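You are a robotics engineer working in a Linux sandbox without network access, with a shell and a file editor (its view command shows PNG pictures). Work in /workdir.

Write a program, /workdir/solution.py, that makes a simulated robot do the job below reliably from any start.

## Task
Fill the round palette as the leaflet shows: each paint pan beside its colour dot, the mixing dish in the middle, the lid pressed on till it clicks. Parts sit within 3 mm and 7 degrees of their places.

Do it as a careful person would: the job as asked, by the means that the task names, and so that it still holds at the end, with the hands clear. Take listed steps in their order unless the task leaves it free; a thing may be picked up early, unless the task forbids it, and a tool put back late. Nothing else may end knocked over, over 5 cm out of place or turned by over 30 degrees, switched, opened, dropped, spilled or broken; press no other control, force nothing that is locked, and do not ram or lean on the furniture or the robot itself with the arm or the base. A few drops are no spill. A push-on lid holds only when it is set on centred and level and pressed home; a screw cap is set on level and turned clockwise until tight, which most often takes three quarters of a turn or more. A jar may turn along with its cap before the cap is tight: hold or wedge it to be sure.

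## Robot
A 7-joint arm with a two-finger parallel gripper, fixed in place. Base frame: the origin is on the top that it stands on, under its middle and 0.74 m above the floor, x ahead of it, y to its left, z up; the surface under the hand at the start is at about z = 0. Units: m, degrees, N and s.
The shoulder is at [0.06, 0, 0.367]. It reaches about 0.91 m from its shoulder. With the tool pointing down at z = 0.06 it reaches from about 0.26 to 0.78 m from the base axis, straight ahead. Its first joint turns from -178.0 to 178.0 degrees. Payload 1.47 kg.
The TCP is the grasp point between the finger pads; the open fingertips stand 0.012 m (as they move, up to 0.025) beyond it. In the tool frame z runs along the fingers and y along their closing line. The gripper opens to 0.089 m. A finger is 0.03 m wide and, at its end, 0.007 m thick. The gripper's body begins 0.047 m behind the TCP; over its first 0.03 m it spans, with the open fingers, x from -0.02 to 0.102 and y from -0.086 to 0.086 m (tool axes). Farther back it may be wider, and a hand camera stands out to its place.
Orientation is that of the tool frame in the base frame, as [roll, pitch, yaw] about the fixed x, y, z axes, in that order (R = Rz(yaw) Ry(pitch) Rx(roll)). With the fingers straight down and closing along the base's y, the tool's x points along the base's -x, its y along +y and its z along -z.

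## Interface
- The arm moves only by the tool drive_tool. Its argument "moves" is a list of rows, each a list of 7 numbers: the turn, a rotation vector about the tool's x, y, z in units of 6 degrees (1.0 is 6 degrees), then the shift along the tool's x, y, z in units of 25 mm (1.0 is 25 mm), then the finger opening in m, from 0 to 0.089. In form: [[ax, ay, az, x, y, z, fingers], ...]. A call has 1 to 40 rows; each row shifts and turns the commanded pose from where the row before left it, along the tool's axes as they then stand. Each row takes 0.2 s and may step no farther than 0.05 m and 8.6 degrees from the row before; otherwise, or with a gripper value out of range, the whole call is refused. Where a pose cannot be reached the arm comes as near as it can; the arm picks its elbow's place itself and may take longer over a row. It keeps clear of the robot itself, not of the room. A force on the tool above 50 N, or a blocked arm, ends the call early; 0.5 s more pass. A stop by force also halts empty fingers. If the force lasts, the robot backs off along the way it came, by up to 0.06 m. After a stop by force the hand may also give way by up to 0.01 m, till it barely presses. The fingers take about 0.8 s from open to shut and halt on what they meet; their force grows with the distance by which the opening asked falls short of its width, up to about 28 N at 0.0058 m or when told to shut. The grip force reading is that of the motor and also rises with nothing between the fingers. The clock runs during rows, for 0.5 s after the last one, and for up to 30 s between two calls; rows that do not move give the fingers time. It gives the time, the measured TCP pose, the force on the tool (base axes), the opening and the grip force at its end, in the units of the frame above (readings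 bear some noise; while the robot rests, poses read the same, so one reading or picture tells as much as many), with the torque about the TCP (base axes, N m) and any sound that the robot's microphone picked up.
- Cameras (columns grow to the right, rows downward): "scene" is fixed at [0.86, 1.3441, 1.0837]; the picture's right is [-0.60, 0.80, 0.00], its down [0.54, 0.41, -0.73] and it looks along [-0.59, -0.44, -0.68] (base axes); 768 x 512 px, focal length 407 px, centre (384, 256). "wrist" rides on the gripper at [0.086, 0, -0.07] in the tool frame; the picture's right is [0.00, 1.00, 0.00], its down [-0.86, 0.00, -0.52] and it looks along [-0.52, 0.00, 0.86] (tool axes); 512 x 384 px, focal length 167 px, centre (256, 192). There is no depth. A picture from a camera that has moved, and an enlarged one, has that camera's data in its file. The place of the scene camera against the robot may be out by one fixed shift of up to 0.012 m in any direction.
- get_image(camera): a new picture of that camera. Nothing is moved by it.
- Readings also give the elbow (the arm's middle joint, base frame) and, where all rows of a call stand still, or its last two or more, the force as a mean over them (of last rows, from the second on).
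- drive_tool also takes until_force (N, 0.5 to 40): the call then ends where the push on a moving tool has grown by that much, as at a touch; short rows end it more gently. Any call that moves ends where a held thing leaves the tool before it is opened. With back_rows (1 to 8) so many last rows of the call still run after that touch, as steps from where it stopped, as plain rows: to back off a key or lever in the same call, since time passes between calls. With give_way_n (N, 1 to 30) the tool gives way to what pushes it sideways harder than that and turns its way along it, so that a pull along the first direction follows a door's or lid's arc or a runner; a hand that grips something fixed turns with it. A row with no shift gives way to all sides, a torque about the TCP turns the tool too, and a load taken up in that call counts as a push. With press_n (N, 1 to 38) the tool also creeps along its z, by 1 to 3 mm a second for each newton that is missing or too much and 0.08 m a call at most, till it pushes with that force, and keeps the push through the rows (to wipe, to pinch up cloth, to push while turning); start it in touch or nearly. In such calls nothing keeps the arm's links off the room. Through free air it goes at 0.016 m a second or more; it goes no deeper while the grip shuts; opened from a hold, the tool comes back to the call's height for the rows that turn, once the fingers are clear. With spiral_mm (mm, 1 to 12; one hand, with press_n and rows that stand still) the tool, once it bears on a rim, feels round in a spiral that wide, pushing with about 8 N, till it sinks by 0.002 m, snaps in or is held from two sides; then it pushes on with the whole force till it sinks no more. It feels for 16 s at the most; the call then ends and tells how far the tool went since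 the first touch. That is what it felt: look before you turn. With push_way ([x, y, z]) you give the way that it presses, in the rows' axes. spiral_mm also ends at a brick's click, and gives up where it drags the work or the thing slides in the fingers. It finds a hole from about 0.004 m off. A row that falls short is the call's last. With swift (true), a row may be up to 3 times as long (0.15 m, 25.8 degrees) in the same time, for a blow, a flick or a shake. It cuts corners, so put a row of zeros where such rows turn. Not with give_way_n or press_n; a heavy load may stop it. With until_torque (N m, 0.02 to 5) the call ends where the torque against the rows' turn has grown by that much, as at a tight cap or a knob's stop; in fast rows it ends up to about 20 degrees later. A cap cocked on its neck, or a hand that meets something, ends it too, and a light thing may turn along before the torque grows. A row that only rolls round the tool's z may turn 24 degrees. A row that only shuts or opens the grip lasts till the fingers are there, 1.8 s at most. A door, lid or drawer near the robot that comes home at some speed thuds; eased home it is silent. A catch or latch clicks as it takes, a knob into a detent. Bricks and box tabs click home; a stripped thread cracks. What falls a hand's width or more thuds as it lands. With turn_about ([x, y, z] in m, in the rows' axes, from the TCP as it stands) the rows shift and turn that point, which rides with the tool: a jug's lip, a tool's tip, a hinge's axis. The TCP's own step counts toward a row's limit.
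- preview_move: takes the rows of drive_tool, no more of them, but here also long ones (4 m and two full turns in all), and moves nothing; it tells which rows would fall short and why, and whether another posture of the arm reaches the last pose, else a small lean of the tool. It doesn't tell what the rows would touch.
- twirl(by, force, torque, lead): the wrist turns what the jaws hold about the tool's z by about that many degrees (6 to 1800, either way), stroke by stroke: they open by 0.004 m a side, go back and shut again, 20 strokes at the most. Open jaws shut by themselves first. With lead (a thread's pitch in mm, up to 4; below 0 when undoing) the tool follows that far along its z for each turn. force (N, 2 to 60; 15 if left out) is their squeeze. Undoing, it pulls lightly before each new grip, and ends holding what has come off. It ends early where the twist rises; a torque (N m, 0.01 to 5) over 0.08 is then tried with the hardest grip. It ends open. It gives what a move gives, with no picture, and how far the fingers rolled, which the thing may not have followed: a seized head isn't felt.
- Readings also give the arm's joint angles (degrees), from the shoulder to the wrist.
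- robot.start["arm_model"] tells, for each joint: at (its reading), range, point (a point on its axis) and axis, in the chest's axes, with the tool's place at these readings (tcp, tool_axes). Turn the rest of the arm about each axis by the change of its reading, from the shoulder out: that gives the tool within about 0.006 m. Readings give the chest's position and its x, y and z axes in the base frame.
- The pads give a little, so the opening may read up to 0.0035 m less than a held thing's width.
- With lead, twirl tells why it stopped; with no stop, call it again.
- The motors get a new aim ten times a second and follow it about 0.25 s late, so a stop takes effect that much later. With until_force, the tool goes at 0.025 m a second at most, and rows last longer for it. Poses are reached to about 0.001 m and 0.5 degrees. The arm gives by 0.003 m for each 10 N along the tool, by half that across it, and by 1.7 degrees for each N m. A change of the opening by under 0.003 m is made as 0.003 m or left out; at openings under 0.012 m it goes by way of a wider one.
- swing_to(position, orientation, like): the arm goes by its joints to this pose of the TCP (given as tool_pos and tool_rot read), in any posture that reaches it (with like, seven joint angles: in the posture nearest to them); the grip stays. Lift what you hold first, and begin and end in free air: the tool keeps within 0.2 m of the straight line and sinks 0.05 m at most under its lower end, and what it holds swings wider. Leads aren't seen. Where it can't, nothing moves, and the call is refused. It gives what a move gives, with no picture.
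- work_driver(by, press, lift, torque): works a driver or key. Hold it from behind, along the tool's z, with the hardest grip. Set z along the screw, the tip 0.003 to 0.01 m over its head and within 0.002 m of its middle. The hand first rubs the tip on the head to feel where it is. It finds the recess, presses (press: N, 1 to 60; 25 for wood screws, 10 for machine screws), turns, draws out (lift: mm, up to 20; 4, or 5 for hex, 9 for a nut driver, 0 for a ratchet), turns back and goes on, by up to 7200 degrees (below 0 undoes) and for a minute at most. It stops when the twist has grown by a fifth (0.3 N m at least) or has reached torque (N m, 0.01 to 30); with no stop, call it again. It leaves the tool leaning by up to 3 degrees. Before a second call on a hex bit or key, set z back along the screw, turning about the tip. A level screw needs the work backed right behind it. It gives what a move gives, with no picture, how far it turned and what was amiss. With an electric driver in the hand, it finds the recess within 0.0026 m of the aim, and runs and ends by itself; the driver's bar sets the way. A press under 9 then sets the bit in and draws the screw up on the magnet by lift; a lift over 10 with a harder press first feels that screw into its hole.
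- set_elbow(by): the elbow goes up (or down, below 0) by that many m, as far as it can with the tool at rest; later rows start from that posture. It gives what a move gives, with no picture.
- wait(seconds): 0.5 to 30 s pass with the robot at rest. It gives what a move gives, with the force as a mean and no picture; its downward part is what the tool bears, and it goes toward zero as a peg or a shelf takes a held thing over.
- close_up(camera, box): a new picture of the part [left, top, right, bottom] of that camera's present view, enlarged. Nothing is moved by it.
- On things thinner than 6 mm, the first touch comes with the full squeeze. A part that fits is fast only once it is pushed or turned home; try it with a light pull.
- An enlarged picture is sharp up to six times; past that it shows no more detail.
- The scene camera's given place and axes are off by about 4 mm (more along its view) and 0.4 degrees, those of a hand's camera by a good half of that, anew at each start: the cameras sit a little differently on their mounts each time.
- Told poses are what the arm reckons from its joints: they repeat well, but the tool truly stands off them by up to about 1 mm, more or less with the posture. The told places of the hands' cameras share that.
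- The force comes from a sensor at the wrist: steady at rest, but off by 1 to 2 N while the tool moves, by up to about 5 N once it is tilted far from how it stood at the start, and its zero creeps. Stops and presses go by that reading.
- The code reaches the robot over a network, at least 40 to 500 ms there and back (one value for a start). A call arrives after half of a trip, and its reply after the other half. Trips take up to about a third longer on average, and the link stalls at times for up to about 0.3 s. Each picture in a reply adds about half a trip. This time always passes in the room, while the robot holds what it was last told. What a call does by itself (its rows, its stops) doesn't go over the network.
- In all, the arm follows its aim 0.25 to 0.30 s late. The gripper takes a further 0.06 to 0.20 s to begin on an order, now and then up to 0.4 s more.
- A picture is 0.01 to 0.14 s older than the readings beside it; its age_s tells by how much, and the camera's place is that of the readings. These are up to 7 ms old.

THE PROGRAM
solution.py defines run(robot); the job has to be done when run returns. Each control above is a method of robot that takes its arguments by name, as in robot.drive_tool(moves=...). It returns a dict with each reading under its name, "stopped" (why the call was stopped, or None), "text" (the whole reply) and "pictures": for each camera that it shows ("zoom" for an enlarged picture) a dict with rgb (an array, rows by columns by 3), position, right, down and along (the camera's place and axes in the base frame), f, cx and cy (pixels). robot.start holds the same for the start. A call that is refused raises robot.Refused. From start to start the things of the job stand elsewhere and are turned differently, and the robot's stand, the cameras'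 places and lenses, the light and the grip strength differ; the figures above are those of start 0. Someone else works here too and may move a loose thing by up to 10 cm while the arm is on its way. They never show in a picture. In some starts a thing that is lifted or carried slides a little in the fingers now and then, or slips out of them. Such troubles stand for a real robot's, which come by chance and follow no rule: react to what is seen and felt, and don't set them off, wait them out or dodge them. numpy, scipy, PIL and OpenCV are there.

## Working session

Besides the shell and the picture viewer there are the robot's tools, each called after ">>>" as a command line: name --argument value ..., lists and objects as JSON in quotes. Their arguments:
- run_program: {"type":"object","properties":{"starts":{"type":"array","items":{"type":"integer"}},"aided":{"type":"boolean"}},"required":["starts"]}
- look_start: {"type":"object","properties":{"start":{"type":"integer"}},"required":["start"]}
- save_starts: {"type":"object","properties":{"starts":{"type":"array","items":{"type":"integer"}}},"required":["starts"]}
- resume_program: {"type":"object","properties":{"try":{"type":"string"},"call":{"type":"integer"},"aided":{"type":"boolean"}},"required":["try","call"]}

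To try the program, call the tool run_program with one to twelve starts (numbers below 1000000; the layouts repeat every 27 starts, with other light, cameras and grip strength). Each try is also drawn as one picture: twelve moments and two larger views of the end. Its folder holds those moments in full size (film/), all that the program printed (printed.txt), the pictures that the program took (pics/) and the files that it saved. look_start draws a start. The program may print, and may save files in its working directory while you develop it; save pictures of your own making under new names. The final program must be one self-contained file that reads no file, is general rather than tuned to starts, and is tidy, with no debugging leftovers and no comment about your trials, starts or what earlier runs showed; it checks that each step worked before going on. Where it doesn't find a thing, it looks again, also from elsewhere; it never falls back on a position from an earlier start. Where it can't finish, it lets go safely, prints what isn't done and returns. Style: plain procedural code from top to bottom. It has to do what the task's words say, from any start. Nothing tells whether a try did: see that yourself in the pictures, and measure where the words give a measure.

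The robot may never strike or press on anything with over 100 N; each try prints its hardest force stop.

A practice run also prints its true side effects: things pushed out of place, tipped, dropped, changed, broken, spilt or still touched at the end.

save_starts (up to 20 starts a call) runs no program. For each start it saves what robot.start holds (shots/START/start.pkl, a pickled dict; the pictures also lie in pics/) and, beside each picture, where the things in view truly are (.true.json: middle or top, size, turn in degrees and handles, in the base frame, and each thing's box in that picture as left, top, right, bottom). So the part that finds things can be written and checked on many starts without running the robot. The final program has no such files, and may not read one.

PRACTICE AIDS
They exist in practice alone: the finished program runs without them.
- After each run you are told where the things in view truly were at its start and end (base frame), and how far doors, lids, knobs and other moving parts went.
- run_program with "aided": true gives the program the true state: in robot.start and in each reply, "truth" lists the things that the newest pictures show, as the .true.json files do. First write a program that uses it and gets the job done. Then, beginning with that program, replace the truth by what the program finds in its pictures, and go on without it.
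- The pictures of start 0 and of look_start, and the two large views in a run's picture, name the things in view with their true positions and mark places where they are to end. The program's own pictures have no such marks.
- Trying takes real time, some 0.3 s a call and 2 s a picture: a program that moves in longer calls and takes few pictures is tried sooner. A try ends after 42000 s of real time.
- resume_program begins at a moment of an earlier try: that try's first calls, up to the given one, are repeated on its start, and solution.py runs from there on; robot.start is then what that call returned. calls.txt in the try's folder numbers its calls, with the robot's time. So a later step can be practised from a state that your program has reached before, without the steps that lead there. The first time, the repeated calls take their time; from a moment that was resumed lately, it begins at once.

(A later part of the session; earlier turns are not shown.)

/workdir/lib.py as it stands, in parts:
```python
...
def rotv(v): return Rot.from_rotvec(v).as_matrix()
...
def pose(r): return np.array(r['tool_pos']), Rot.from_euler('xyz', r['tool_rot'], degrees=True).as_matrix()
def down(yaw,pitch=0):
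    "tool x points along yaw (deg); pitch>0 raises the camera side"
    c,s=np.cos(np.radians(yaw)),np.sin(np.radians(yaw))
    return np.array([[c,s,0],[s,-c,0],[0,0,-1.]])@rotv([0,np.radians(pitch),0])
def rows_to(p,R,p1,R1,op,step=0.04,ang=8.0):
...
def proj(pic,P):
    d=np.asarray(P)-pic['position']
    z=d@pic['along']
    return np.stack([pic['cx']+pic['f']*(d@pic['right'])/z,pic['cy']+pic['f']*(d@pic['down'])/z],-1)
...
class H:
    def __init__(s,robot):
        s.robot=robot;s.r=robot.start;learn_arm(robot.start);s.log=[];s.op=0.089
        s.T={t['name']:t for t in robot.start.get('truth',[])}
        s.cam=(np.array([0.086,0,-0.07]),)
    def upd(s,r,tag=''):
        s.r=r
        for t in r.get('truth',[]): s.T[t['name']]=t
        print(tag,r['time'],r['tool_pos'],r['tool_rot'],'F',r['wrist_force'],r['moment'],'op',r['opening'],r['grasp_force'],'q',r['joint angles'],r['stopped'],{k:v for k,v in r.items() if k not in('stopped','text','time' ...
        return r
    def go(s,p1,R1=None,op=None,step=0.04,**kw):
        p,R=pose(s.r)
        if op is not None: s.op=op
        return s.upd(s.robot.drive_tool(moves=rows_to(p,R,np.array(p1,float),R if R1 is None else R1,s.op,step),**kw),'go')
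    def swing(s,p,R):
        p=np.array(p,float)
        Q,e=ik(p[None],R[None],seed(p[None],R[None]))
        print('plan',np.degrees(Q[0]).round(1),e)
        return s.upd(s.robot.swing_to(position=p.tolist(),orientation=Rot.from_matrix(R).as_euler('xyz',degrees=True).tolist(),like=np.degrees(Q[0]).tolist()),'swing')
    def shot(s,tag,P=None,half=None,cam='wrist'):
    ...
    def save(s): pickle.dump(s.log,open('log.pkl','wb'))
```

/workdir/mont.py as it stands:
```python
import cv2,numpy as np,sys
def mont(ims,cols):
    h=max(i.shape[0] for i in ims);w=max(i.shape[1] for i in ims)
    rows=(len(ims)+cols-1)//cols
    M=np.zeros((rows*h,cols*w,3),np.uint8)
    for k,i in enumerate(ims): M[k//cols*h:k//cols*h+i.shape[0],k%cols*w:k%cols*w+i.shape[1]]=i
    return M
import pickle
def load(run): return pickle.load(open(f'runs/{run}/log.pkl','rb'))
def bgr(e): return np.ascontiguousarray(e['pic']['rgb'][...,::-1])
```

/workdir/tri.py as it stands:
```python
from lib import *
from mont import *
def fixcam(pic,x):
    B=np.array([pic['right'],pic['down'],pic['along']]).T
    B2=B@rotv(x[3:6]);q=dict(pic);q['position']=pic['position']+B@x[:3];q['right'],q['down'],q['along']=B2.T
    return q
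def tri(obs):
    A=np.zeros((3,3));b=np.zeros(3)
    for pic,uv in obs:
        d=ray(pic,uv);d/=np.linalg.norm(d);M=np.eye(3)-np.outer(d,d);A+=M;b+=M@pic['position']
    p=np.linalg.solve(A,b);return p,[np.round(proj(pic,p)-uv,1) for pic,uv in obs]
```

View /workdir/m2.png

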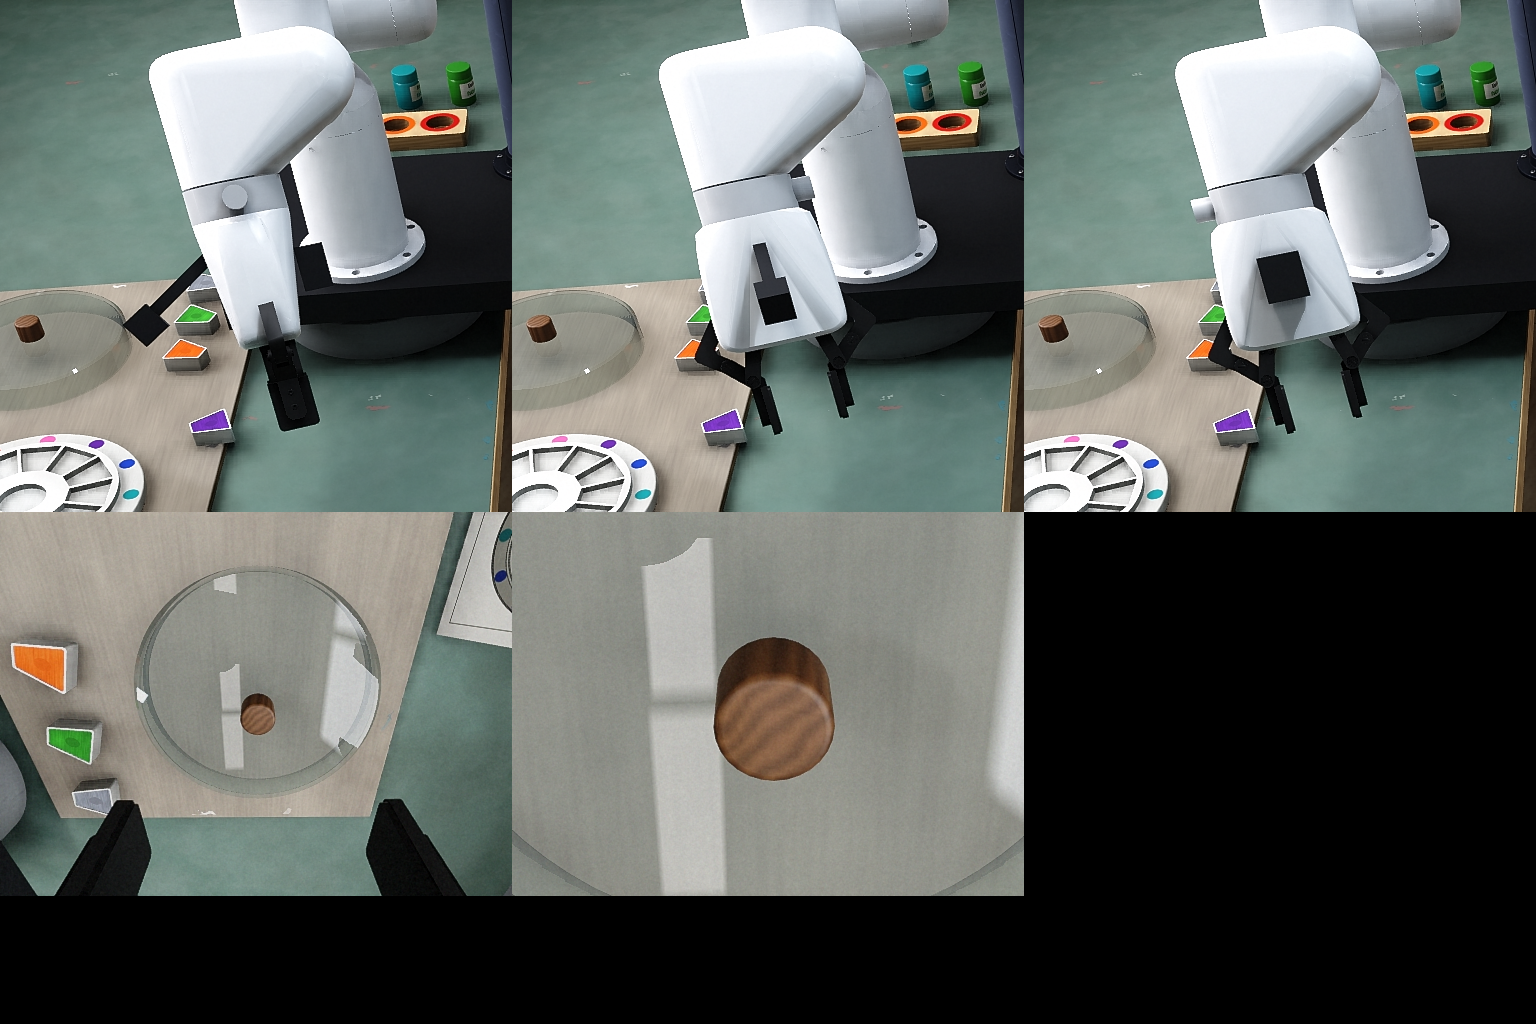

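```bash
cd /workdir; grep -E "^PRE|^REF" runs/008_start11/printed.txt | sed 's/would fall short//; s/the arm would meet the robot.s body/BODY/; s/no clear posture reaches the last pose from here/NOPOST/; s/degrees about the base axes//; s/(1 is at the shoulder)//' | cut -c1-170; cat > m_hand.py <<'E'
from tri import *
L=load('007_start11')
out=[]
for i,ax,off in ((0,0,None),(2,1,None)):
    e=L[i];p,R=pose(e['r']);pic=e['pic']
    a=(np.arange(600)-300)*0.0005;b=np.arange(760)*0.0005-0.33
    P=p+a[None,:,None]*R[:,ax]+b[:,None,None]*R[:,2]
    uv=(proj(pic,P)-.5).astype(np.float32)
    im=cv2.remap(bgr(e),uv[...,0],uv[...,1],cv2.INTER_CUBIC)
    im=(255*(im/255.)**.6).astype(np.uint8)
    for k in range(0,600,40): cv2.line(im,(k+20,0),(k+20,759),(0,0,255),1);cv2.putText(im,str((k+20-300)//2),(k+22,12),0,.35,(0,255,255))
    for k in range(20,760,40): cv2.line(im,(0,k),(599,k),(0,0,255),1);cv2.putText(im,str(k//2-330),(2,k-2),0,.35,(0,255,255))
    out.append(im)
cv2.imwrite('m1.png',mont(out,2))
E
python3 m_hand.py
```

```text
PRE [ 0.04  -0.188  0.018] 150 10 every row is in reach
PRE [ 0.04  -0.188  0.018] 150 20 every row is in reach
PRE [ 0.04  -0.188  0.018] 150 30 every row is in reach
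PRE [ 0.04  -0.188  0.018] 150 40 every row is in reach
PRE [ 0.04  -0.188  0.018] 150 50 every row is in reach
PRE [ 0.04  -0.188  0.018] 210 10 every row is in reach
PRE [ 0.04  -0.188  0.018] 210 20 every row is in reach
PRE [ 0.04  -0.188  0.018] 210 30 every row is in reach
PRE [ 0.04  -0.188  0.018] 210 40 every row is in reach
PRE [ 0.04  -0.188  0.018] 210 50 every row is in reach
PRE [ 0.161 -0.105  0.018] 150 10 : row 1, 2, 3 (row 1: BODY; short by 0.045 m and 0.0 degrees; NOPOST)
PRE [ 0.161 -0.105  0.018] 150 20 : row 1, 2, 3 (row 1: BODY; short by 0.031 m and 0.0 degrees; NOPOST; it does with the tool turned by [29.0, 7.0, 0.0] )
PRE [ 0.161 -0.105  0.018] 150 30 : row 1, 2, 3 (row 1: BODY; short by 0.015 m and 0.0 degrees; NOPOST; it does with the tool turned by [15.0, 4.0, 0.0] )
PRE [ 0.161 -0.105  0.018] 150 40 : row 3 (row 3: BODY; short by 0.004 m and 0.0 degrees; NOPOST; it does with the tool turned by [-3.0, 11.0, 10.0] )
PRE [ 0.161 -0.105  0.018] 150 50 every row is in reach
PRE [ 0.161 -0.105  0.018] 210 10 : row 2, 3 (row 2: joint 4, 7 at its end ; short by 0.01 m and 0.0 degrees; NOPOST; it does with the tool turned by [4.0, 14.0, 0.0] )
PRE [ 0.161 -0.105  0.018] 210 20 every row is in reach
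PRE [ 0.161 -0.105  0.018] 210 30 every row is in reach
PRE [ 0.161 -0.105  0.018] 210 40 every row is in reach
PRE [ 0.161 -0.105  0.018] 210 50 every row is in reach
PRE [ 0.136 -0.129  0.018] 150 10 : row 1, 2, 3 (row 1: BODY; short by 0.016 m and 0.0 degrees; NOPOST; it does with the tool turned by [21.0, 21.0, 4.0] )
PRE [ 0.136 -0.129  0.018] 150 20 : row 3 (row 3: BODY; short by 0.019 m and 0.0 degrees; NOPOST; it does with the tool turned by [11.0, 10.0, 4.0] )
PRE [ 0.136 -0.129  0.018] 150 30 every row is in reach
PRE [ 0.136 -0.129  0.018] 150 40 every row is in reach
PRE [ 0.136 -0.129  0.018] 150 50 every row is in reach
PRE [ 0.136 -0.129  0.018] 210 10 : row 2, 3 (row 2: joint 4, 7 at its end ; short by 0.01 m and 0.0 degrees; NOPOST; it does with the tool turned by [-8.0, 29.0, 4.0] )
PRE [ 0.136 -0.129  0.018] 210 20 : row 3 (row 3: BODY; short by 0.018 m and 0.0 degrees; NOPOST; it does with the tool turned by [-3.0, 14.0, 4.0] )
PRE [ 0.136 -0.129  0.018] 210 30 every row is in reach
PRE [ 0.136 -0.129  0.018] 210 40 every row is in reach
PRE [ 0.136 -0.129  0.018] 210 50 every row is in reach
PRE [ 0.156 -0.049  0.018] 150 10 : row 1, 2, 3 (row 1: BODY; short by 0.052 m and 0.0 degrees; NOPOST)
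PRE [ 0.156 -0.049  0.018] 150 20 : row 1, 2, 3 (row 1: BODY; short by 0.041 m and 0.0 degrees; NOPOST)
PRE [ 0.156 -0.049  0.018] 150 30 : row 1, 2, 3 (row 1: BODY; short by 0.034 m and 0.0 degrees; NOPOST)
PRE [ 0.156 -0.049  0.018] 150 40 : row 1, 2, 3 (row 1: BODY; short by 0.027 m and 0.0 degrees; NOPOST; it does with the tool turned by [9.0, 25.0, 14.0] )
PRE [ 0.156 -0.049  0.018] 150 50 : row 1, 2, 3 (row 1: BODY; short by 0.021 m and 0.0 degrees; NOPOST; it does with the tool turned by [5.0, 11.0, 8.0] )
PRE [ 0.156 -0.049  0.018] 210 10 : row 1, 2, 3 (row 1: joint 4, 7 at its end ; short by 0.065 m and 0.0 degrees; NOPOST; it does with the tool turned by [20.0, 22.0, -4.
PRE [ 0.156 -0.049  0.018] 210 20 : row 1, 2, 3 (row 1: BODY; short by 0.022 m and 0.0 degrees; NOPOST; it does with the tool turned by [-2.0, 30.0, 0.0] )
PRE [ 0.156 -0.049  0.018] 210 30 : row 2, 3 (row 2: BODY; short by 0.007 m and 0.0 degrees; NOPOST; it does with the tool turned by [-1.0, 15.0, 0.0] )
PRE [ 0.156 -0.049  0.018] 210 40 every row is in reach
PRE [ 0.156 -0.049  0.018] 210 50 every row is in reach
```

View /workdir/m1.png

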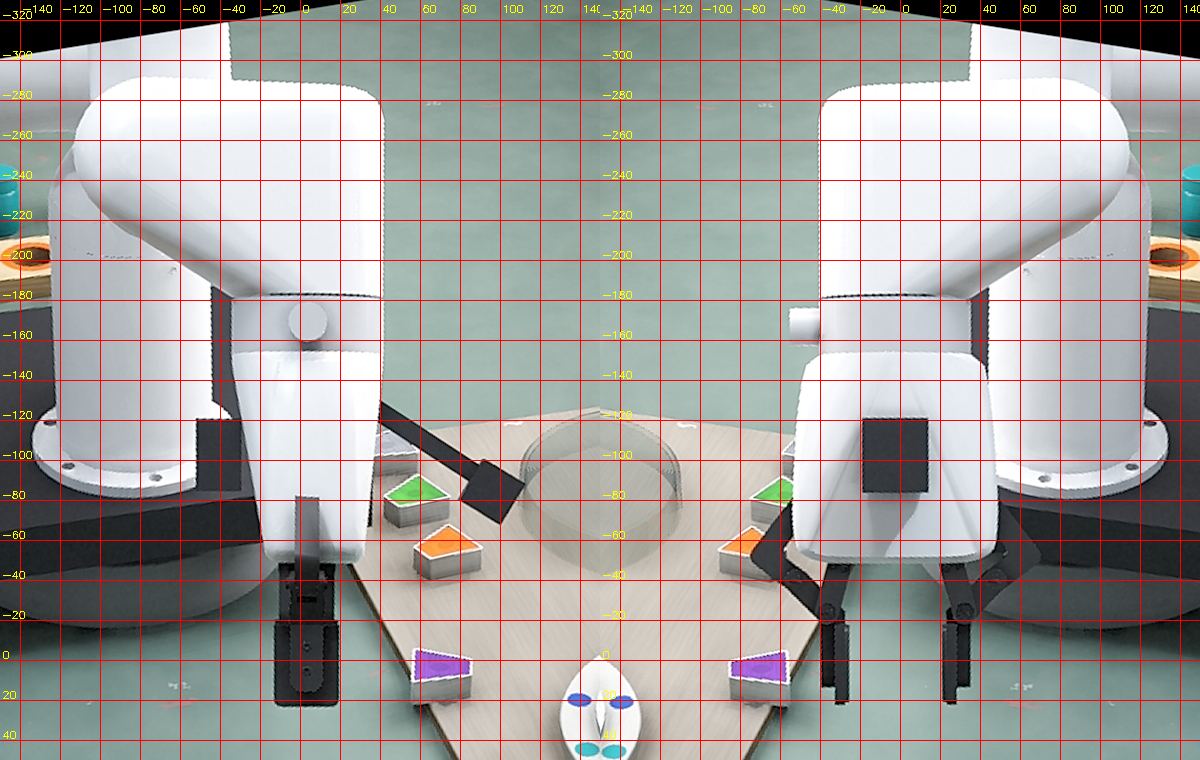

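```bash
cd /workdir; python3 - <<'E'
s=open('lib.py').read()
s=s.replace("""        p,R=pose(s.r)
        if op is not None: s.op=op
        return s.upd(s.robot.drive_tool(moves=rows_to(p,R,np.array(p1,float),R if R1 is None else R1,s.op,step),**kw),'go')""","""        p,R=s.cmd
        if op is not None: s.op=op
        s.cmd=(np.array(p1,float),R if R1 is None else R1)
        r=s.robot.drive_tool(moves=rows_to(p,R,*s.cmd,s.op,step),**kw)
        pm,Rm=pose(r)
        print('err',((pm-s.cmd[0])*1000).round(1),np.degrees(Rot.from_matrix(Rm@s.cmd[1].T).as_rotvec()).round(1),end=' ')
        if r['stopped']:
            d=s.cmd[0]-p;d/=np.linalg.norm(d)+1e-9;s.cmd=(p+d*((pm-p)@d),s.cmd[1])
        return s.upd(r,'go')""")
s=s.replace("s.log=[];","s.log=[];s.cmd=pose(s.r);").replace("        p=np.array(p,float)\n","        p=np.array(p,float);s.cmd=(p,R)\n")
s=s.replace("""print(tag,r['time'],r['tool_pos'],r['tool_rot'],'F',r['wrist_force'],r['moment'],'op',r['opening'],r['grasp_force'],'q',r['joint angles'],r['stopped'],{k:v for k,v in r.items() if k not in(""","""print(tag,r['time'],r['tool_pos'],'F',r['wrist_force'],'op',r['opening'],r['grasp_force'],'q',[round(x) for x in r['joint angles']],r['stopped'] and r['stopped'][:70],{k:v for k,v in r.items() if not k.startswith('stopped') and k not in(""")
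open('lib.py','w').write(s)
E
cat > ex.py <<'E'
def run(robot):
    h=H(robot);t0=time.time()
    try:
        C=np.array([0.3302,-0.2994,0])
        for name,k,pt,flip in (('yellow',9,20,0),('gold',1,20,0),('red',7,0,0)):
            t=h.T[name+' paint pan'];c=np.array(t['centre']);c[2]=0.026
            R=down(t['yaw']+180*flip,pt) if name!='yellow' and name!='red' else down(t['yaw']+180,pt)
            a=np.radians(pt);depth=0.009
            corner=np.array([-0.015,0,0.0246])
            g=c-[0,0,depth]-R@corner-(0.004 if pt else 0.015)*down(t['yaw']+(180 if name!='gold' else 0))[:,0]
            h.swing(g+[0,0,0.1],R);h.go(g+[0,0,0.03],R,0.046)
            h.shot('pre',c,45)
            h.go(g,step=0.01,until_force=5);h.go(g,op=0.028);h.go(g)
            h.shot('grip',c,45)
            h.go(g+[0,0,0.04]);h.shot('held',c+[0,0,.04],45);print(h.T[name+' paint pan'])
            ang=30*k
            Q=rotv([0,0,np.radians(ang-(t['yaw']+90))])
            c2=C+0.059*np.array([np.cos(np.radians(ang)),np.sin(np.radians(ang)),0])+[0,0,0.038]
            g2=c2+Q@(g-c);R2=Q@R
            h.swing(g2+[0,0,0.04],R2);h.go(g2+[0,0,0.012],R2)
            h.shot('over',c2,110);print(h.T[name+' paint pan'])
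            if name=='yellow':
                for d in ([.0003,0,0],[.0006,0,0],[.0006,.0003,0],[.0006,.0006,0],[0,0,0],[0,0,0]): h.go(g2+[0,0,0.012]+d)
            h.go(g2-[0,0,0.003],step=0.001,until_force=4)
            h.shot('in',c2,110);print(h.T[name+' paint pan'],g2)
            h.go(h.cmd[0],op=0.042);h.go(h.cmd[0]+[0,0,0.04],step=0.01);h.shot('left',c2,60);print(h.T[name+' paint pan'])
            h.go(h.cmd[0]+[0,0,0.04])
        c=np.array(h.T['mixing dish']['centre']);c[2]=0.031
        R=down(-30,20);g=c-R@[0,0,0.0225-0.010]
        h.swing(g+[0,0,0.08],R);h.go(g+[0,0,0.03],R,0.066);h.go(g,step=0.01,until_force=5);h.go(g,op=0.045);h.go(g)
        h.shot('dgrip',c,50);h.go(g+[0,0,0.05]);h.shot('dheld',c+[0,0,.05],50);print(h.T['mixing dish'])
        c2=C+[0,0,0.043];g2=c2+g-c
        h.swing(g2+[0,0,0.05],R);h.go(g2+[0,0,0.012]);h.shot('dover',c2,110)
        h.go(g2-[0,0,0.003],step=0.001,until_force=4);print(g2)
        h.go(h.cmd[0],op=0.059);h.go(h.cmd[0]+[0,0,0.04],step=0.01);h.shot('dleft',c2,60);print(h.T['mixing dish'])
        h.go(h.cmd[0]+[0,0,0.05])
        c=np.array(h.T['clear palette lid']['centre']);c[2]=0.057;c[1]-=0.001
        R=down(-60,0);g=c+[0,0,0.0254-0.013]
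        h.swing(g+[0,0,0.08],R);h.go(g+[0,0,0.03],R,0.04);h.go(g,step=0.01,until_force=5);h.go(g,op=0.012);h.go(g)
        h.go(g+[0,0,0.06]);h.shot('lheld');h.upd(robot.wait(seconds=0.6));print(h.T['clear palette lid'])
        g2=np.r_[C[:2],g[2]+0.012]
        h.go(g2+[0,0,0.05]);h.go(g2+[0,0,0.012]);h.shot('lover');h.shot('lover',C+[0,0,.03],120)
        h.go(g2-[0,0,0.003],step=0.001,until_force=4);h.shot('lover',C+[0,0,.03],120);print(h.T['clear palette lid'])
        for k in range(12):
            r=h.go(h.cmd[0]-[0,0,0.001])
            if r['wrist_force'][2]>36: break
        h.shot('lover',C+[0,0,.03],120);print(h.T['clear palette lid'])
        h.go(h.cmd[0],op=0.04);h.go(h.cmd[0]+[0,0,0.1]);h.shot('end',C,120);print(h.T['clear palette lid'])
    finally: h.save();print('real',time.time()-t0)
E
cat lib.py ex.py > solution.py
```

```text
(no output)
```

>>> run_program --starts '[11]' --aided true

```text
start 11: the program ran to its end; ended at 112 s after 106 calls; force stops 0; side effects: none; picture: runs/009_start11/film.png
truly, at the start (base frame, m): yellow paint pan middle [0.495, -0.193, 0.018], turned -168.0 degrees; orange paint pan middle [0.105, -0.188, 0.018], turned 160.0 degrees; red paint pan middle [0.575, -0.278, 0.018], turned -175.0 degrees; pink paint pan middle [0.707, -0.197, 0.018], turned 8.0 degrees; purple paint pan middle [0.235, -0.145, 0.018], turned 19.0 degrees; blue paint pan middle [0.473, -0.425, 0.018], turned 123.0 degrees; teal paint pan middle [0.575, -0.193, 0.018], turned -168.0 degrees; green paint pan middle [0.04, -0.188, 0.018], turned 160.0 degrees; gold paint pan middle [0.477, -0.252, 0.018], turned -3.0 degrees; brown paint pan middle [0.646, -0.255, 0.018], turned -32.0 degrees; grey paint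 pan middle [-0.025, -0.188, 0.018], turned 172.0 degrees; black paint pan middle [0.57, -0.379, 0.018], turned -105.0 degrees; mixing dish middle [0.672, -0.457, 0.02], turned 76.0 degrees; clear palette lid middle [0.075, -0.343, 0.033], turned 180.0 degrees; round palette middle [0.33, -0.298, 0.018], turned -180.0 degrees; palette board middle [0.33, -0.298, 0.005], turned -180.0 degrees
truly, at the end (base frame, m): yellow paint pan middle [0.331, -0.358, 0.029], turned 179.0 degrees; orange paint pan middle [0.105, -0.188, 0.018], turned 160.0 degrees; red paint pan middle [0.28, -0.328, 0.029], turned 120.0 degrees; pink paint pan middle [0.707, -0.197, 0.018], turned 8.0 degrees; purple paint pan middle [0.235, -0.145, 0.018], turned 19.0 degrees; blue paint pan middle [0.473, -0.425, 0.018], turned 123.0 degrees; teal paint pan middle [0.575, -0.193, 0.018], turned -168.0 degrees; green paint pan middle [0.04, -0.188, 0.018], turned 160.0 degrees; gold paint pan middle [0.382, -0.269, 0.029], turned -60.0 degrees; brown paint pan middle [0.646, -0.255, 0.018], turned -32.0 degrees; grey paint pan middle [-0.025, -0.188, 0.018], turned 172.0 degrees; black paint pan middle [0.57, -0.379, 0.018], turned -105.0 degrees; mixing dish middle [0.331, -0.299, 0.031], turned 75.0 degrees; clear palette lid middle [0.331, -0.299, 0.045], turned -180.0 degrees; round palette middle [0.33, -0.298, 0.018], turned 180.0 degrees; palette board middle [0.33, -0.298, 0.005], turned -180.0 degrees
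178, 0.178, 0.048], 'yaw': -180.0, 'tilt': 0, 'foot_top_z': [0.021, 0.069]}
err [0.1 0.2 0.9] [-0.2 -0.3 -0.1] go 98.6 [0.3303, -0.2992, 0.0813] F [-1.0, 1.2, 2.8] op 0.0238 27.3 q [-62, 19, 12, 142, -12, 19, 21] None {}
err [0.1 0.1 1.9] [-0.1 -0.3 -0.1] go 99.5 [0.3303, -0.2993, 0.0813] F [-1.7, 2.0, 5.4] op 0.0238 27.5 q [-62, 19, 12, 142, -12, 19, 21] None {}
err [0.1 0.1 2.9] [-0.1 -0.3 -0.1] go 100.3 [0.3303, -0.2993, 0.0813] F [-2.4, 2.8, 7.8] op 0.0238 27.6 q [-62, 19, 12, 142, -12, 19, 21] None {}
err [0.1 0.  3.9] [-0.1 -0.3 -0.1] go 101.1 [0.3303, -0.2994, 0.0813] F [-2.3, 2.7, 8.0] op 0.0238 27.5 q [-62, 19, 12, 142, -12, 19, 21] None {}
err [0.2 0.  4.8] [-0.1 -0.3 -0.1] go 101.9 [0.3304, -0.2994, 0.0812] F [-3.0, 3.7, 10.6] op 0.0238 27.9 q [-62, 19, 12, 142, -12, 19, 21] None {}
err [ 0.2 -0.1  5.8] [-0.1 -0.3 -0.1] go 102.7 [0.3304, -0.2995, 0.0812] F [-4.1, 4.3, 13.5] op 0.0238 28.5 q [-62, 19, 12, 142, -12, 19, 21] None {}
err [ 0.3 -0.2  6.8] [-0.1 -0.2 -0.1] go 103.5 [0.3305, -0.2996, 0.0812] F [-4.4, 5.1, 16.2] op 0.0238 28.3 q [-62, 19, 12, 142, -12, 19, 21] None {}
err [ 0.4 -0.2  7.8] [-0.1 -0.2 -0.1] go 104.3 [0.3306, -0.2996, 0.0812] F [-5.3, 5.9, 18.8] op 0.0238 27.8 q [-62, 19, 12, 142, -12, 19, 21] None {}
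err [ 0.6 -0.4  8.9] [-0.1 -0.2  0. ] go 105.1 [0.3308, -0.2998, 0.0813] F [-6.0, 6.8, 21.6] op 0.0238 28.0 q [-62, 19, 12, 142, -12, 19, 21] None {}
err [ 0.7 -0.5  9.9] [-0.  -0.1  0. ] go 105.9 [0.3309, -0.2999, 0.0813] F [-6.9, 7.4, 24.2] op 0.0238 28.0 q [-62, 19, 12, 142, -12, 19, 21] None {}
err [ 0.8 -0.5 10.8] [-0.2 -0.1 -0.1] go 106.7 [0.331, -0.2999, 0.0812] F [-7.3, 6.6, 25.8] op 0.0238 28.0 q [-62, 19, 12, 142, -13, 19, 22] None {}
err [ 0.9 -0.7 11.4] [-0.2 -0.1 -0.1] go 107.5 [0.3311, -0.3001, 0.0808] F [-6.4, 7.4, 27.8] op 0.0238 27.9 q [-62, 20, 12, 142, -13, 19, 22] None {}
{'name': 'clear palette lid', 'centre': [0.331, -0.299, 0.045], 'size': [0.178, 0.178, 0.048], 'yaw': -180.0, 'tilt': 0, 'foot_top_z': [0.02, 0.07]}
err [ 0.6 -0.3 12. ] [-0.  -0.1 -0.1] go 110.1 [0.3308, -0.2997, 0.0814] F [0.2, 0.1, -0.1] op 0.0398 0.0 q [-62, 19, 12, 142, -12, 19, 21] None {'mean force': [0.12, 0.05, 0.08]}
err [0.4 0.3 0.2] [-0.1 -0.2 -0.1] go 111.5 [0.3306, -0.2991, 0.1696] F [0.2, 0.0, -0.1] op 0.0398 0.0 q [-65, 4, 17, 142, -2, 34, 14] None {}
{'name': 'clear palette lid', 'centre': [0.331, -0.299, 0.045], 'size': [0.178, 0.178, 0.048], 'yaw': -180.0, 'tilt': 0, 'foot_top_z': [0.021, 0.069]}
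real 97.69866394996643
```

```bash
cd /workdir; cut -c1-250 runs/009_start11/printed.txt | grep -v ^plan | sed "s/'size': [^]]*\], //"; python3 -c "
from mont import *
L=load('009_start11');print([e['tag'] for e in L])
cv2.imwrite('m1.png',mont([bgr(e) for e in L[0:12]],3))
cv2.imwrite('m2.png',mont([bgr(e) for e in L[16:28]],3))
"
```

```text
swing 5.2 [0.4964, -0.193, 0.1453] F [-0.3, 0.3, -0.2] op 0.0889 0.0 q [-26, 14, 2, 138, 45, 16, -78] None {}
err [-0.3  0.5  0.2] [-0.1  0.2  0.2] go 6.7 [0.4963, -0.1922, 0.0754] F [-0.4, 0.1, -0.2] op 0.046 0.1 q [-32, 27, 12, 133, 60, 7, -94] None {}
err [0.5 0.9 0.1] [-0.1  0.2  0.2] go 8.6 [0.4971, -0.1918, 0.0453] F [-0.1, 0.2, -0.2] op 0.046 0.0 q [-37, 34, 17, 130, 65, 2, -101] None {}
err [-0.5  0.9  0.4] [-0.1  0.2  0.2] go 10.4 [0.4961, -0.1918, 0.0456] F [-0.5, 0.3, 0.0] op 0.0359 19.7 q [-38, 34, 18, 130, 65, 2, -101] None {'mean force': [-0.31, 0.29, -0.05]}
err [-0.5  0.9  0.4] [-0.1  0.2  0.2] go 11.2 [0.4961, -0.1918, 0.0456] F [-0.5, 0.2, -0.1] op 0.0359 19.1 q [-38, 34, 18, 130, 65, 2, -101] None {'mean force': [-0.46, 0.19, -0.09]}
err [-0.   0.4  0.1] [-0.1  0.2  0.2] go 12.2 [0.4966, -0.1923, 0.0853] F [-0.4, 0.2, -0.6] op 0.0359 19.9 q [-31, 25, 10, 134, 57, 8, -91] None {}
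{'name': 'yellow paint pan', 'centre': [0.494, -0.192, 0.057], 'yaw': -168.0, 'tilt': 0, 'foot_top_z': [0.049, 0.066]}
swing 14.4 [0.333, -0.3575, 0.0972] F [-0.5, 0.4, -0.4] op 0.0359 19.4 q [-54, 20, 0, 137, 57, 19, -108] None {}
err [-0.3  0.1  0.1] [0.  0.2 0. ] go 16.0 [0.3316, -0.3583, 0.0693] F [-0.3, 0.1, -0.5] op 0.0359 19.3 q [-56, 26, 3, 135, 63, 16, -114] None {}
{'name': 'yellow paint pan', 'centre': [0.33, -0.358, 0.041], 'yaw': -180.0, 'tilt': 0, 'foot_top_z': [0.033, 0.05]}
err [-0.4  0.2 -0. ] [0.  0.2 0. ] go 16.9 [0.3318, -0.3582, 0.0692] F [-0.2, 0.2, -0.5] op 0.0359 19.2 q [-56, 26, 3, 135, 63, 16, -114] None {}
err [ 0.6  0.  -0.2] [0.  0.2 0. ] go 17.7 [0.3331, -0.3584, 0.069] F [-0.2, 0.2, -0.7] op 0.0359 19.6 q [-56, 26, 3, 135, 63, 16, -114] None {}
err [ 0.5 -0.3 -0.3] [0.  0.2 0. ] go 18.5 [0.333, -0.3584, 0.0689] F [-0.3, 0.2, -0.6] op 0.0359 19.6 q [-56, 26, 3, 135, 63, 16, -114] None {}
err [ 0.5 -0.6 -0.3] [0.  0.2 0. ] go 19.3 [0.333, -0.3584, 0.0689] F [-0.3, 0.2, -0.5] op 0.0359 19.6 q [-56, 26, 3, 135, 63, 16, -114] None {}
err [-0.1  0.   0.9] [0.  0.2 0. ] go 20.1 [0.3318, -0.3584, 0.0701] F [-0.2, 0.2, -0.7] op 0.0359 20.3 q [-56, 26, 3, 135, 63, 16, -114] None {}
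err [0.  0.1 0.9] [0.  0.2 0. ] go 20.9 [0.3319, -0.3583, 0.0701] F [-0.4, 0.2, -0.6] op 0.0359 18.6 q [-56, 26, 3, 135, 63, 16, -114] None {'mean force': [-0.3, 0.2, -0.54]}
err [0.7 0.  6.7] [ 0.   0.2 -0.1] go 23.9 [0.3326, -0.3584, 0.0609] F [-0.5, 0.0, -0.5] op 0.0359 19.2 q [-59, 27, 6, 134, 64, 15, -115] stopped in row 12: the force on the tool changed by as much as was ask {}
{'name': 'yellow paint pan', 'centre': [0.331, -0.358, 0.033], 'yaw': -180.0, 'tilt': 0, 'foot_top_z': [0.024, 0.041]} [ 0.3319 -0.3584  0.0572]
err [ 0.8  0.  -0. ] [ 0.   0.2 -0.1] go 24.9 [0.3327, -0.3584, 0.0609] F [-0.4, -0.1, -0.4] op 0.0421 0.1 q [-59, 27, 6, 134, 64, 15, -115] None {'mean force': [-0.38, 0.14, -0.26]}
err [-0.3  0.8 -0.1] [ 0.   0.2 -0.1] go 26.5 [0.3316, -0.3576, 0.1008] F [-0.2, 0.1, -0.2] op 0.0421 0.1 q [-56, 20, 2, 138, 55, 19, -106] None {}
{'name': 'yellow paint pan', 'centre': [0.33, -0.357, 0.029], 'yaw': 179.0, 'tilt': 0, 'foot_top_z': [0.02, 0.037]}
err [-0.6  0.3 -0.6] [ 0.   0.2 -0.1] go 27.6 [0.3313, -0.3581, 0.1403] F [-0.4, 0.5, -0.3] op 0.0421 0.0 q [-53, 13, -2, 139, 46, 23, -97] None {}
swing 29.1 [0.4789, -0.2519, 0.1457] F [-0.3, 0.0, 0.1] op 0.0421 0.1 q [-32, 16, 3, 137, 40, 12, -65] None {}
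err [-0.3 -0.   0.6] [-0.1  0.1  0.1] go 30.1 [0.4784, -0.2521, 0.0758] F [-0.7, 0.4, -0.4] op 0.046 0.0 q [-43, 29, 15, 133, 53, 2, -80] None {}
err [-0.4  0.5  0.5] [-0.2  0.1  0.1] go 31.9 [0.4783, -0.2516, 0.0457] F [-0.3, 0.1, -0.4] op 0.046 0.0 q [-48, 36, 22, 131, 55, -4, -85] None {}
err [-0.3  0.4  0.7] [-0.2  0.1  0.1] go 33.5 [0.4784, -0.2517, 0.0459] F [-0.2, 0.0, 0.0] op 0.0359 19.7 q [-48, 36, 22, 131, 55, -4, -85] None {'mean force': [-0.26, 0.07, -0.04]}
err [-0.3  0.4  0.7] [-0.2  0.1  0.1] go 34.3 [0.4784, -0.2517, 0.0459] F [-0.4, 0.1, -0.2] op 0.0359 19.5 q [-48, 36, 22, 131, 55, -4, -85] None {'mean force': [-0.27, 0.09, -0.12]}
err [-0.3  0.4  1.1] [-0.2  0.1  0.1] go 35.3 [0.4784, -0.2517, 0.0863] F [-0.4, 0.0, -0.6] op 0.0359 19.3 q [-39, 26, 12, 134, 54, 4, -80] None {}
{'name': 'gold paint pan', 'centre': [0.477, -0.251, 0.058], 'yaw': -3.0, 'tilt': 0, 'foot_top_z': [0.049, 0.066]}
swing 38.2 [0.3824, -0.2714, 0.0972] F [-0.2, -0.3, -0.4] op 0.0359 19.7 q [-11, 20, -20, 152, 23, -9, 8] None {}
err [-0.3 -0.4 -0. ] [ 0.  -0.1  0. ] go 39.1 [0.3818, -0.2718, 0.0692] F [-0.2, 0.1, -0.5] op 0.0359 18.9 q [-19, 25, -12, 151, 20, -14, 10] None {}
{'name': 'gold paint pan', 'centre': [0.381, -0.27, 0.041], 'yaw': -60.0, 'tilt': 0, 'foot_top_z': [0.032, 0.049]}
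err [0.3 0.3 2.8] [ 0.  -0.1  0. ] go 42.9 [0.3824, -0.2711, 0.057] F [-0.4, 0.4, -0.1] op 0.0359 19.4 q [-21, 28, -10, 150, 20, -16, 11] stopped in row 15: the force on the tool changed by as much as was ask {}
{'name': 'gold paint pan', 'centre': [0.381, -0.269, 0.029], 'yaw': -60.0, 'tilt': 0, 'foot_top_z': [0.02, 0.037]} [ 0.3821 -0.2714  0.0572]
err [ 0.2 -0.7 -0. ] [-0.  0.  0.] go 44.0 [0.3823, -0.2721, 0.057] F [0.0, -0.2, -0.2] op 0.0421 0.1 q [-22, 28, -10, 150, 19, -16, 11] None {'mean force': [-0.12, 0.07, -0.01]}
err [ 0.1  0.3 -0.6] [ 0.1 -0.   0. ] go 45.6 [0.3822, -0.2711, 0.0964] F [0.0, -0.3, -0.2] op 0.0421 0.0 q [-10, 20, -20, 152, 23, -9, 8] None {}
{'name': 'gold paint pan', 'centre': [0.381, -0.269, 0.029], 'yaw': -60.0, 'tilt': 0, 'foot_top_z': [0.02, 0.037]}
err [-0.  -0.2 -0.2] [ 0.  -0.1  0. ] go 46.8 [0.3821, -0.2716, 0.1368] F [0.0, -0.3, -0.2] op 0.0421 0.1 q [16, 14, -47, 153, 23, 0, 8] None {}
swing 48.6 [0.5754, -0.278, 0.1423] F [0.0, 0.2, 0.1] op 0.0421 0.1 q [-28, 35, 0, 99, 0, 45, -33] None {}
err [-0.4 -0.1 -0.2] [-0.   0.2 -0.1] go 49.8 [0.5746, -0.2781, 0.0714] F [0.2, 0.2, -0.1] op 0.046 0.1 q [-28, 44, 0, 99, 0, 38, -33] None {}
err [ 0.  -0.2  0.1] [-0.   0.2 -0.1] go 51.8 [0.575, -0.2782, 0.0417] F [0.1, 0.1, 0.0] op 0.046 0.1 q [-28, 48, 0, 98, 0, 35, -33] None {}
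err [-0.1 -0.2  0.1] [-0.   0.2 -0.1] go 52.9 [0.5749, -0.2782, 0.0417] F [0.1, 0.0, 0.1] op 0.0359 22.3 q [-28, 48, 0, 98, 0, 35, -33] None {'mean force': [0.04, 0.01, 0.14]}
err [-0.1 -0.2  0.1] [-0.   0.2 -0.1] go 53.6 [0.5749, -0.2782, 0.0417] F [0.2, 0.0, 0.2] op 0.0359 21.2 q [-28, 48, 0, 98, 0, 35, -33] None {'mean force': [0.09, 0.0, 0.11]}
err [-0.5  0.3 -0.1] [ 0.1  0.3 -0.1] go 54.7 [0.5745, -0.2777, 0.0815] F [0.2, 0.2, -0.6] op 0.0359 22.2 q [-28, 42, 0, 99, 0, 39, -33] None {}
{'name': 'red paint pan', 'centre': [0.575, -0.277, 0.058], 'yaw': -175.0, 'tilt': 0, 'foot_top_z': [0.049, 0.066]}
swing 56.5 [0.2779, -0.3286, 0.0939] F [0.0, 0.2, -0.7] op 0.0359 22.1 q [-56, 15, 0, 144, 0, 20, 3] None {}
err [-0.1  0.2  0.3] [ 0.1 -0.1  0.1] go 57.3 [0.279, -0.3287, 0.0659] F [-0.2, 0.0, -0.6] op 0.0359 22.2 q [-56, 21, 0, 144, 1, 16, 3] None {}
{'name': 'red paint pan', 'centre': [0.279, -0.328, 0.042], 'yaw': 120.0, 'tilt': 0, 'foot_top_z': [0.033, 0.05]}
err [-0.3 -0.2  6.6] [ 0.1 -0.1  0.1] go 60.1 [0.2788, -0.3291, 0.0572] F [-0.2, 0.5, 0.5] op 0.0359 22.0 q [-56, 22, 0, 143, 1, 14, 3] stopped in row 11: the force on the tool changed by as much as was ask {}
{'name': 'red paint pan', 'centre': [0.279, -0.328, 0.033], 'yaw': 120.0, 'tilt': 0, 'foot_top_z': [0.025, 0.042]} [ 0.2791 -0.3289  0.0536]
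err [-0.2 -0.2 -0. ] [ 0.1 -0.1  0.1] go 61.2 [0.2789, -0.3291, 0.0572] F [0.1, 0.3, 0.0] op 0.0421 0.0 q [-56, 22, 0, 143, 1, 14, 3] None {'mean force': [0.09, 0.18, 0.06]}
err [-0.4  0.3  0.2] [ 0.1 -0.   0.1] go 62.6 [0.2787, -0.3286, 0.0974] F [0.3, 0.2, -0.6] op 0.0421 0.0 q [-56, 15, -1, 144, 1, 21, 3] None {}
{'name': 'red paint pan', 'centre': [0.279, -0.327, 0.029], 'yaw': 120.0, 'tilt': 0, 'foot_top_z': [0.02, 0.037]}
err [-0.4  0.1  0.1] [ 0.1 -0.1  0.1] go 63.7 [0.2787, -0.3288, 0.1373] F [0.2, 0.0, 0.1] op 0.0421 0.0 q [-55, 8, -1, 145, 0, 28, 3] None {}
swing 66.1 [0.6683, -0.4546, 0.1233] F [-0.1, -0.4, -0.5] op 0.0421 0.1 q [-38, 60, 0, 65, 4, 35, -10] None {}
err [ 0.2  0.3 -0.1] [ 0.  -0.1  0. ] go 67.1 [0.6685, -0.4546, 0.0726] F [0.0, 0.0, 0.0] op 0.0659 0.0 q [-38, 67, 1, 63, 4, 31, -10] None {}
err [-0.2 -0.  -0. ] [ 0.  -0.1  0. ] go 68.9 [0.6681, -0.4549, 0.0427] F [0.1, 0.3, 0.0] op 0.0659 0.0 q [-38, 71, 1, 60, 4, 29, -11] None {}
err [-0.3 -0.1 -0. ] [-0.1 -0.1 -0. ] go 70.1 [0.668, -0.455, 0.0427] F [-0.2, 0.1, 0.2] op 0.0526 19.6 q [-38, 71, 1, 60, 4, 29, -11] None {'mean force': [-0.06, 0.17, 0.0]}
err [-0.3 -0.1 -0. ] [-0.1 -0.1 -0. ] go 70.9 [0.668, -0.455, 0.0427] F [-0.1, 0.1, 0.0] op 0.0526 19.5 q [-38, 71, 1, 60, 4, 29, -11] None {'mean force': [-0.07, 0.11, 0.07]}
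err [-0.3  0.2 -0.2] [ 0.1 -0.   0. ] go 72.0 [0.668, -0.4547, 0.0925] F [-0.1, 0.2, -1.2] op 0.0526 19.4 q [-38, 64, 0, 64, 4, 32, -10] None {}
{'name': 'mixing dish', 'centre': [0.673, -0.456, 0.07], 'yaw': 76.0, 'tilt': 0, 'foot_top_z': [0.059, 0.081]}
swing 74.7 [0.3263, -0.2973, 0.1058] F [0.1, 0.5, -0.5] op 0.0526 19.3 q [-82, 16, 24, 157, -22, -10, -7] None {}
err [-0.2 -0.8  0.4] [ 0.  -0.1  0. ] go 75.5 [0.3263, -0.2981, 0.0671] F [0.2, 0.1, -1.0] op 0.0526 19.5 q [-68, 24, 11, 155, -17, -17, -12] None {}
err [-0.2 -0.1  6.8] [ 0.  -0.1  0. ] go 78.2 [0.3263, -0.2974, 0.0585] F [-0.2, 0.4, -0.5] op 0.0526 19.2 q [-66, 26, 10, 155, -16, -19, -12] stopped in row 11: the force on the tool changed by as much as was ask {}
[ 0.3265 -0.2973  0.0547]
err [-0.2 -0.1 -0.1] [ 0.  -0.1  0. ] go 79.2 [0.3263, -0.2974, 0.0584] F [-0.1, 0.2, -0.4] op 0.0589 0.0 q [-66, 26, 10, 155, -16, -19, -12] None {'mean force': [-0.11, 0.22, -0.33]}
err [ 0.4 -0.1 -0. ] [-0.1 -0.1 -0. ] go 80.7 [0.3269, -0.2974, 0.0985] F [-0.1, -0.1, -0.1] op 0.0593 0.2 q [-77, 17, 20, 157, -22, -11, -7] None {}
{'name': 'mixing dish', 'centre': [0.331, -0.298, 0.031], 'yaw': 75.0, 'tilt': 0, 'foot_top_z': [0.02, 0.042]}
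err [ 0.  -0.1  0.9] [-0.1 -0.1 -0. ] go 81.9 [0.3265, -0.2974, 0.1494] F [0.1, 0.1, -0.4] op 0.0589 0.0 q [-128, 11, 70, 158, -27, 1, -3] None {}
swing 84.0 [0.075, -0.3441, 0.1497] F [0.1, 0.1, -0.2] op 0.0589 0.1 q [-89, -3, 1, 155, 0, 28, -28] None {}
err [-0.4 -0.5  0.1] [-0.  -0.1 -0.1] go 85.0 [0.0746, -0.3445, 0.0995] F [0.0, 0.0, 0.1] op 0.0402 0.0 q [-88, 8, 1, 155, 0, 17, -28] None {}
err [-0.4  0.4 -0.2] [-0.1 -0.2 -0.1] go 86.8 [0.0746, -0.3436, 0.0692] F [0.3, 0.2, 0.0] op 0.0402 0.1 q [-88, 15, 0, 154, 0, 11, -28] None {}
err [-0.4  0.4 -0.2] [-0.1 -0.2 -0.1] go 88.0 [0.0746, -0.3436, 0.0692] F [0.0, 0.0, 0.0] op 0.0238 27.8 q [-88, 15, 0, 154, 0, 11, -28] None {'mean force': [0.2, 0.07, 0.28]}
err [-0.4  0.4 -0.2] [-0.  -0.1 -0.1] go 88.8 [0.0746, -0.3436, 0.0692] F [-0.2, 0.5, 1.0] op 0.0238 28.2 q [-88, 15, 0, 154, 0, 11, -28] None {'mean force': [0.21, 0.11, 0.56]}
err [-0.1  0.1  0.2] [-0.  -0.1 -0.1] go 89.8 [0.0749, -0.3439, 0.1296] F [0.0, 0.3, -1.2] op 0.0238 28.2 q [-87, 1, 0, 155, 0, 24, -28] None {}
 91.1 [0.0748, -0.3443, 0.1299] F [0.3, 0.1, -1.3] op 0.0238 28.2 q [-87, 1, 0, 155, 0, 24, -28] None {'mean force': [0.13, 0.09, -1.35]}
{'name': 'clear palette lid', 'centre': [0.075, -0.343, 0.093], 'yaw': 180.0, 'tilt': 0, 'foot_top_z': [0.069, 0.118]}
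err [ 0.6  0.  -0.1] [-0.1 -0.2 -0.1] go 93.1 [0.3308, -0.2994, 0.1313] F [-0.1, -0.3, -1.3] op 0.0238 28.1 q [-62, 10, 14, 143, -5, 27, 16] None {}
err [0.4 0.  0.1] [-0.1 -0.3 -0.1] go 94.0 [0.3306, -0.2994, 0.0935] F [0.0, 0.1, -0.9] op 0.0238 28.2 q [-63, 17, 14, 143, -11, 21, 20] None {}
err [0.1 0.3 3. ] [-0.2 -0.3 -0.1] go 97.8 [0.3303, -0.2991, 0.0814] F [-0.3, 0.5, 0.3] op 0.0238 28.1 q [-62, 19, 12, 142, -12, 19, 21] stopped in row 15: the force on the tool changed by as much as was ask {}
{'name': 'clear palette lid', 'centre': [0.33, -0.298, 0.045], 'yaw': -180.0, 'tilt': 0, 'foot_top_z': [0.021, 0.069]}
err [0.1 0.2 0.9] [-0.2 -0.3 -0.1] go 98.6 [0.3303, -0.2992, 0.0813] F [-1.0, 1.2, 2.8] op 0.0238 27.3 q [-62, 19, 12, 142, -12, 19, 21] None {}
err [0.1 0.1 1.9] [-0.1 -0.3 -0.1] go 99.5 [0.3303, -0.2993, 0.0813] F [-1.7, 2.0, 5.4] op 0.0238 27.5 q [-62, 19, 12, 142, -12, 19, 21] None {}
err [0.1 0.1 2.9] [-0.1 -0.3 -0.1] go 100.3 [0.3303, -0.2993, 0.0813] F [-2.4, 2.8, 7.8] op 0.0238 27.6 q [-62, 19, 12, 142, -12, 19, 21] None {}
err [0.1 0.  3.9] [-0.1 -0.3 -0.1] go 101.1 [0.3303, -0.2994, 0.0813] F [-2.3, 2.7, 8.0] op 0.0238 27.5 q [-62, 19, 12, 142, -12, 19, 21] None {}
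err [0.2 0.  4.8] [-0.1 -0.3 -0.1] go 101.9 [0.3304, -0.2994, 0.0812] F [-3.0, 3.7, 10.6] op 0.0238 27.9 q [-62, 19, 12, 142, -12, 19, 21] None {}
err [ 0.2 -0.1  5.8] [-0.1 -0.3 -0.1] go 102.7 [0.3304, -0.2995, 0.0812] F [-4.1, 4.3, 13.5] op 0.0238 28.5 q [-62, 19, 12, 142, -12, 19, 21] None {}
err [ 0.3 -0.2  6.8] [-0.1 -0.2 -0.1] go 103.5 [0.3305, -0.2996, 0.0812] F [-4.4, 5.1, 16.2] op 0.0238 28.3 q [-62, 19, 12, 142, -12, 19, 21] None {}
err [ 0.4 -0.2  7.8] [-0.1 -0.2 -0.1] go 104.3 [0.3306, -0.2996, 0.0812] F [-5.3, 5.9, 18.8] op 0.0238 27.8 q [-62, 19, 12, 142, -12, 19, 21] None {}
err [ 0.6 -0.4  8.9] [-0.1 -0.2  0. ] go 105.1 [0.3308, -0.2998, 0.0813] F [-6.0, 6.8, 21.6] op 0.0238 28.0 q [-62, 19, 12, 142, -12, 19, 21] None {}
err [ 0.7 -0.5  9.9] [-0.  -0.1  0. ] go 105.9 [0.3309, -0.2999, 0.0813] F [-6.9, 7.4, 24.2] op 0.0238 28.0 q [-62, 19, 12, 142, -12, 19, 21] None {}
err [ 0.8 -0.5 10.8] [-0.2 -0.1 -0.1] go 106.7 [0.331, -0.2999, 0.0812] F [-7.3, 6.6, 25.8] op 0.0238 28.0 q [-62, 19, 12, 142, -13, 19, 22] None {}
err [ 0.9 -0.7 11.4] [-0.2 -0.1 -0.1] go 107.5 [0.3311, -0.3001, 0.0808] F [-6.4, 7.4, 27.8] op 0.0238 27.9 q [-62, 20, 12, 142, -13, 19, 22] None {}
{'name': 'clear palette lid', 'centre': [0.331, -0.299, 0.045], 'yaw': -180.0, 'tilt': 0, 'foot_top_z': [0.02, 0.07]}
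err [ 0.6 -0.3 12. ] [-0.  -0.1 -0.1] go 110.1 [0.3308, -0.2997, 0.0814] F [0.2, 0.1, -0.1] op 0.0398 0.0 q [-62, 19, 12, 142, -12, 19, 21] None {'mean force': [0.12, 0.05, 0.08]}
err [0.4 0.3 0.2] [-0.1 -0.2 -0.1] go 111.5 [0.3306, -0.2991, 0.1696] F [0.2, 0.0, -0.1] op 0.0398 0.0 q [-65, 4, 17, 142, -2, 34, 14] None {}
{'name': 'clear palette lid', 'centre': [0.331, -0.299, 0.045], 'yaw': -180.0, 'tilt': 0, 'foot_top_z': [0.021, 0.069]}
real 97.69866394996643
['pre', 'grip', 'held', 'over', 'in', 'left', 'pre', 'grip', 'held', 'over', 'in', 'left', 'pre', 'grip', 'held', 'over', 'in', 'left', 'dgrip', 'dheld', 'dover', 'dleft', 'lheld', 'lover', 'lover', 'lover', 'lover', 'end']
```

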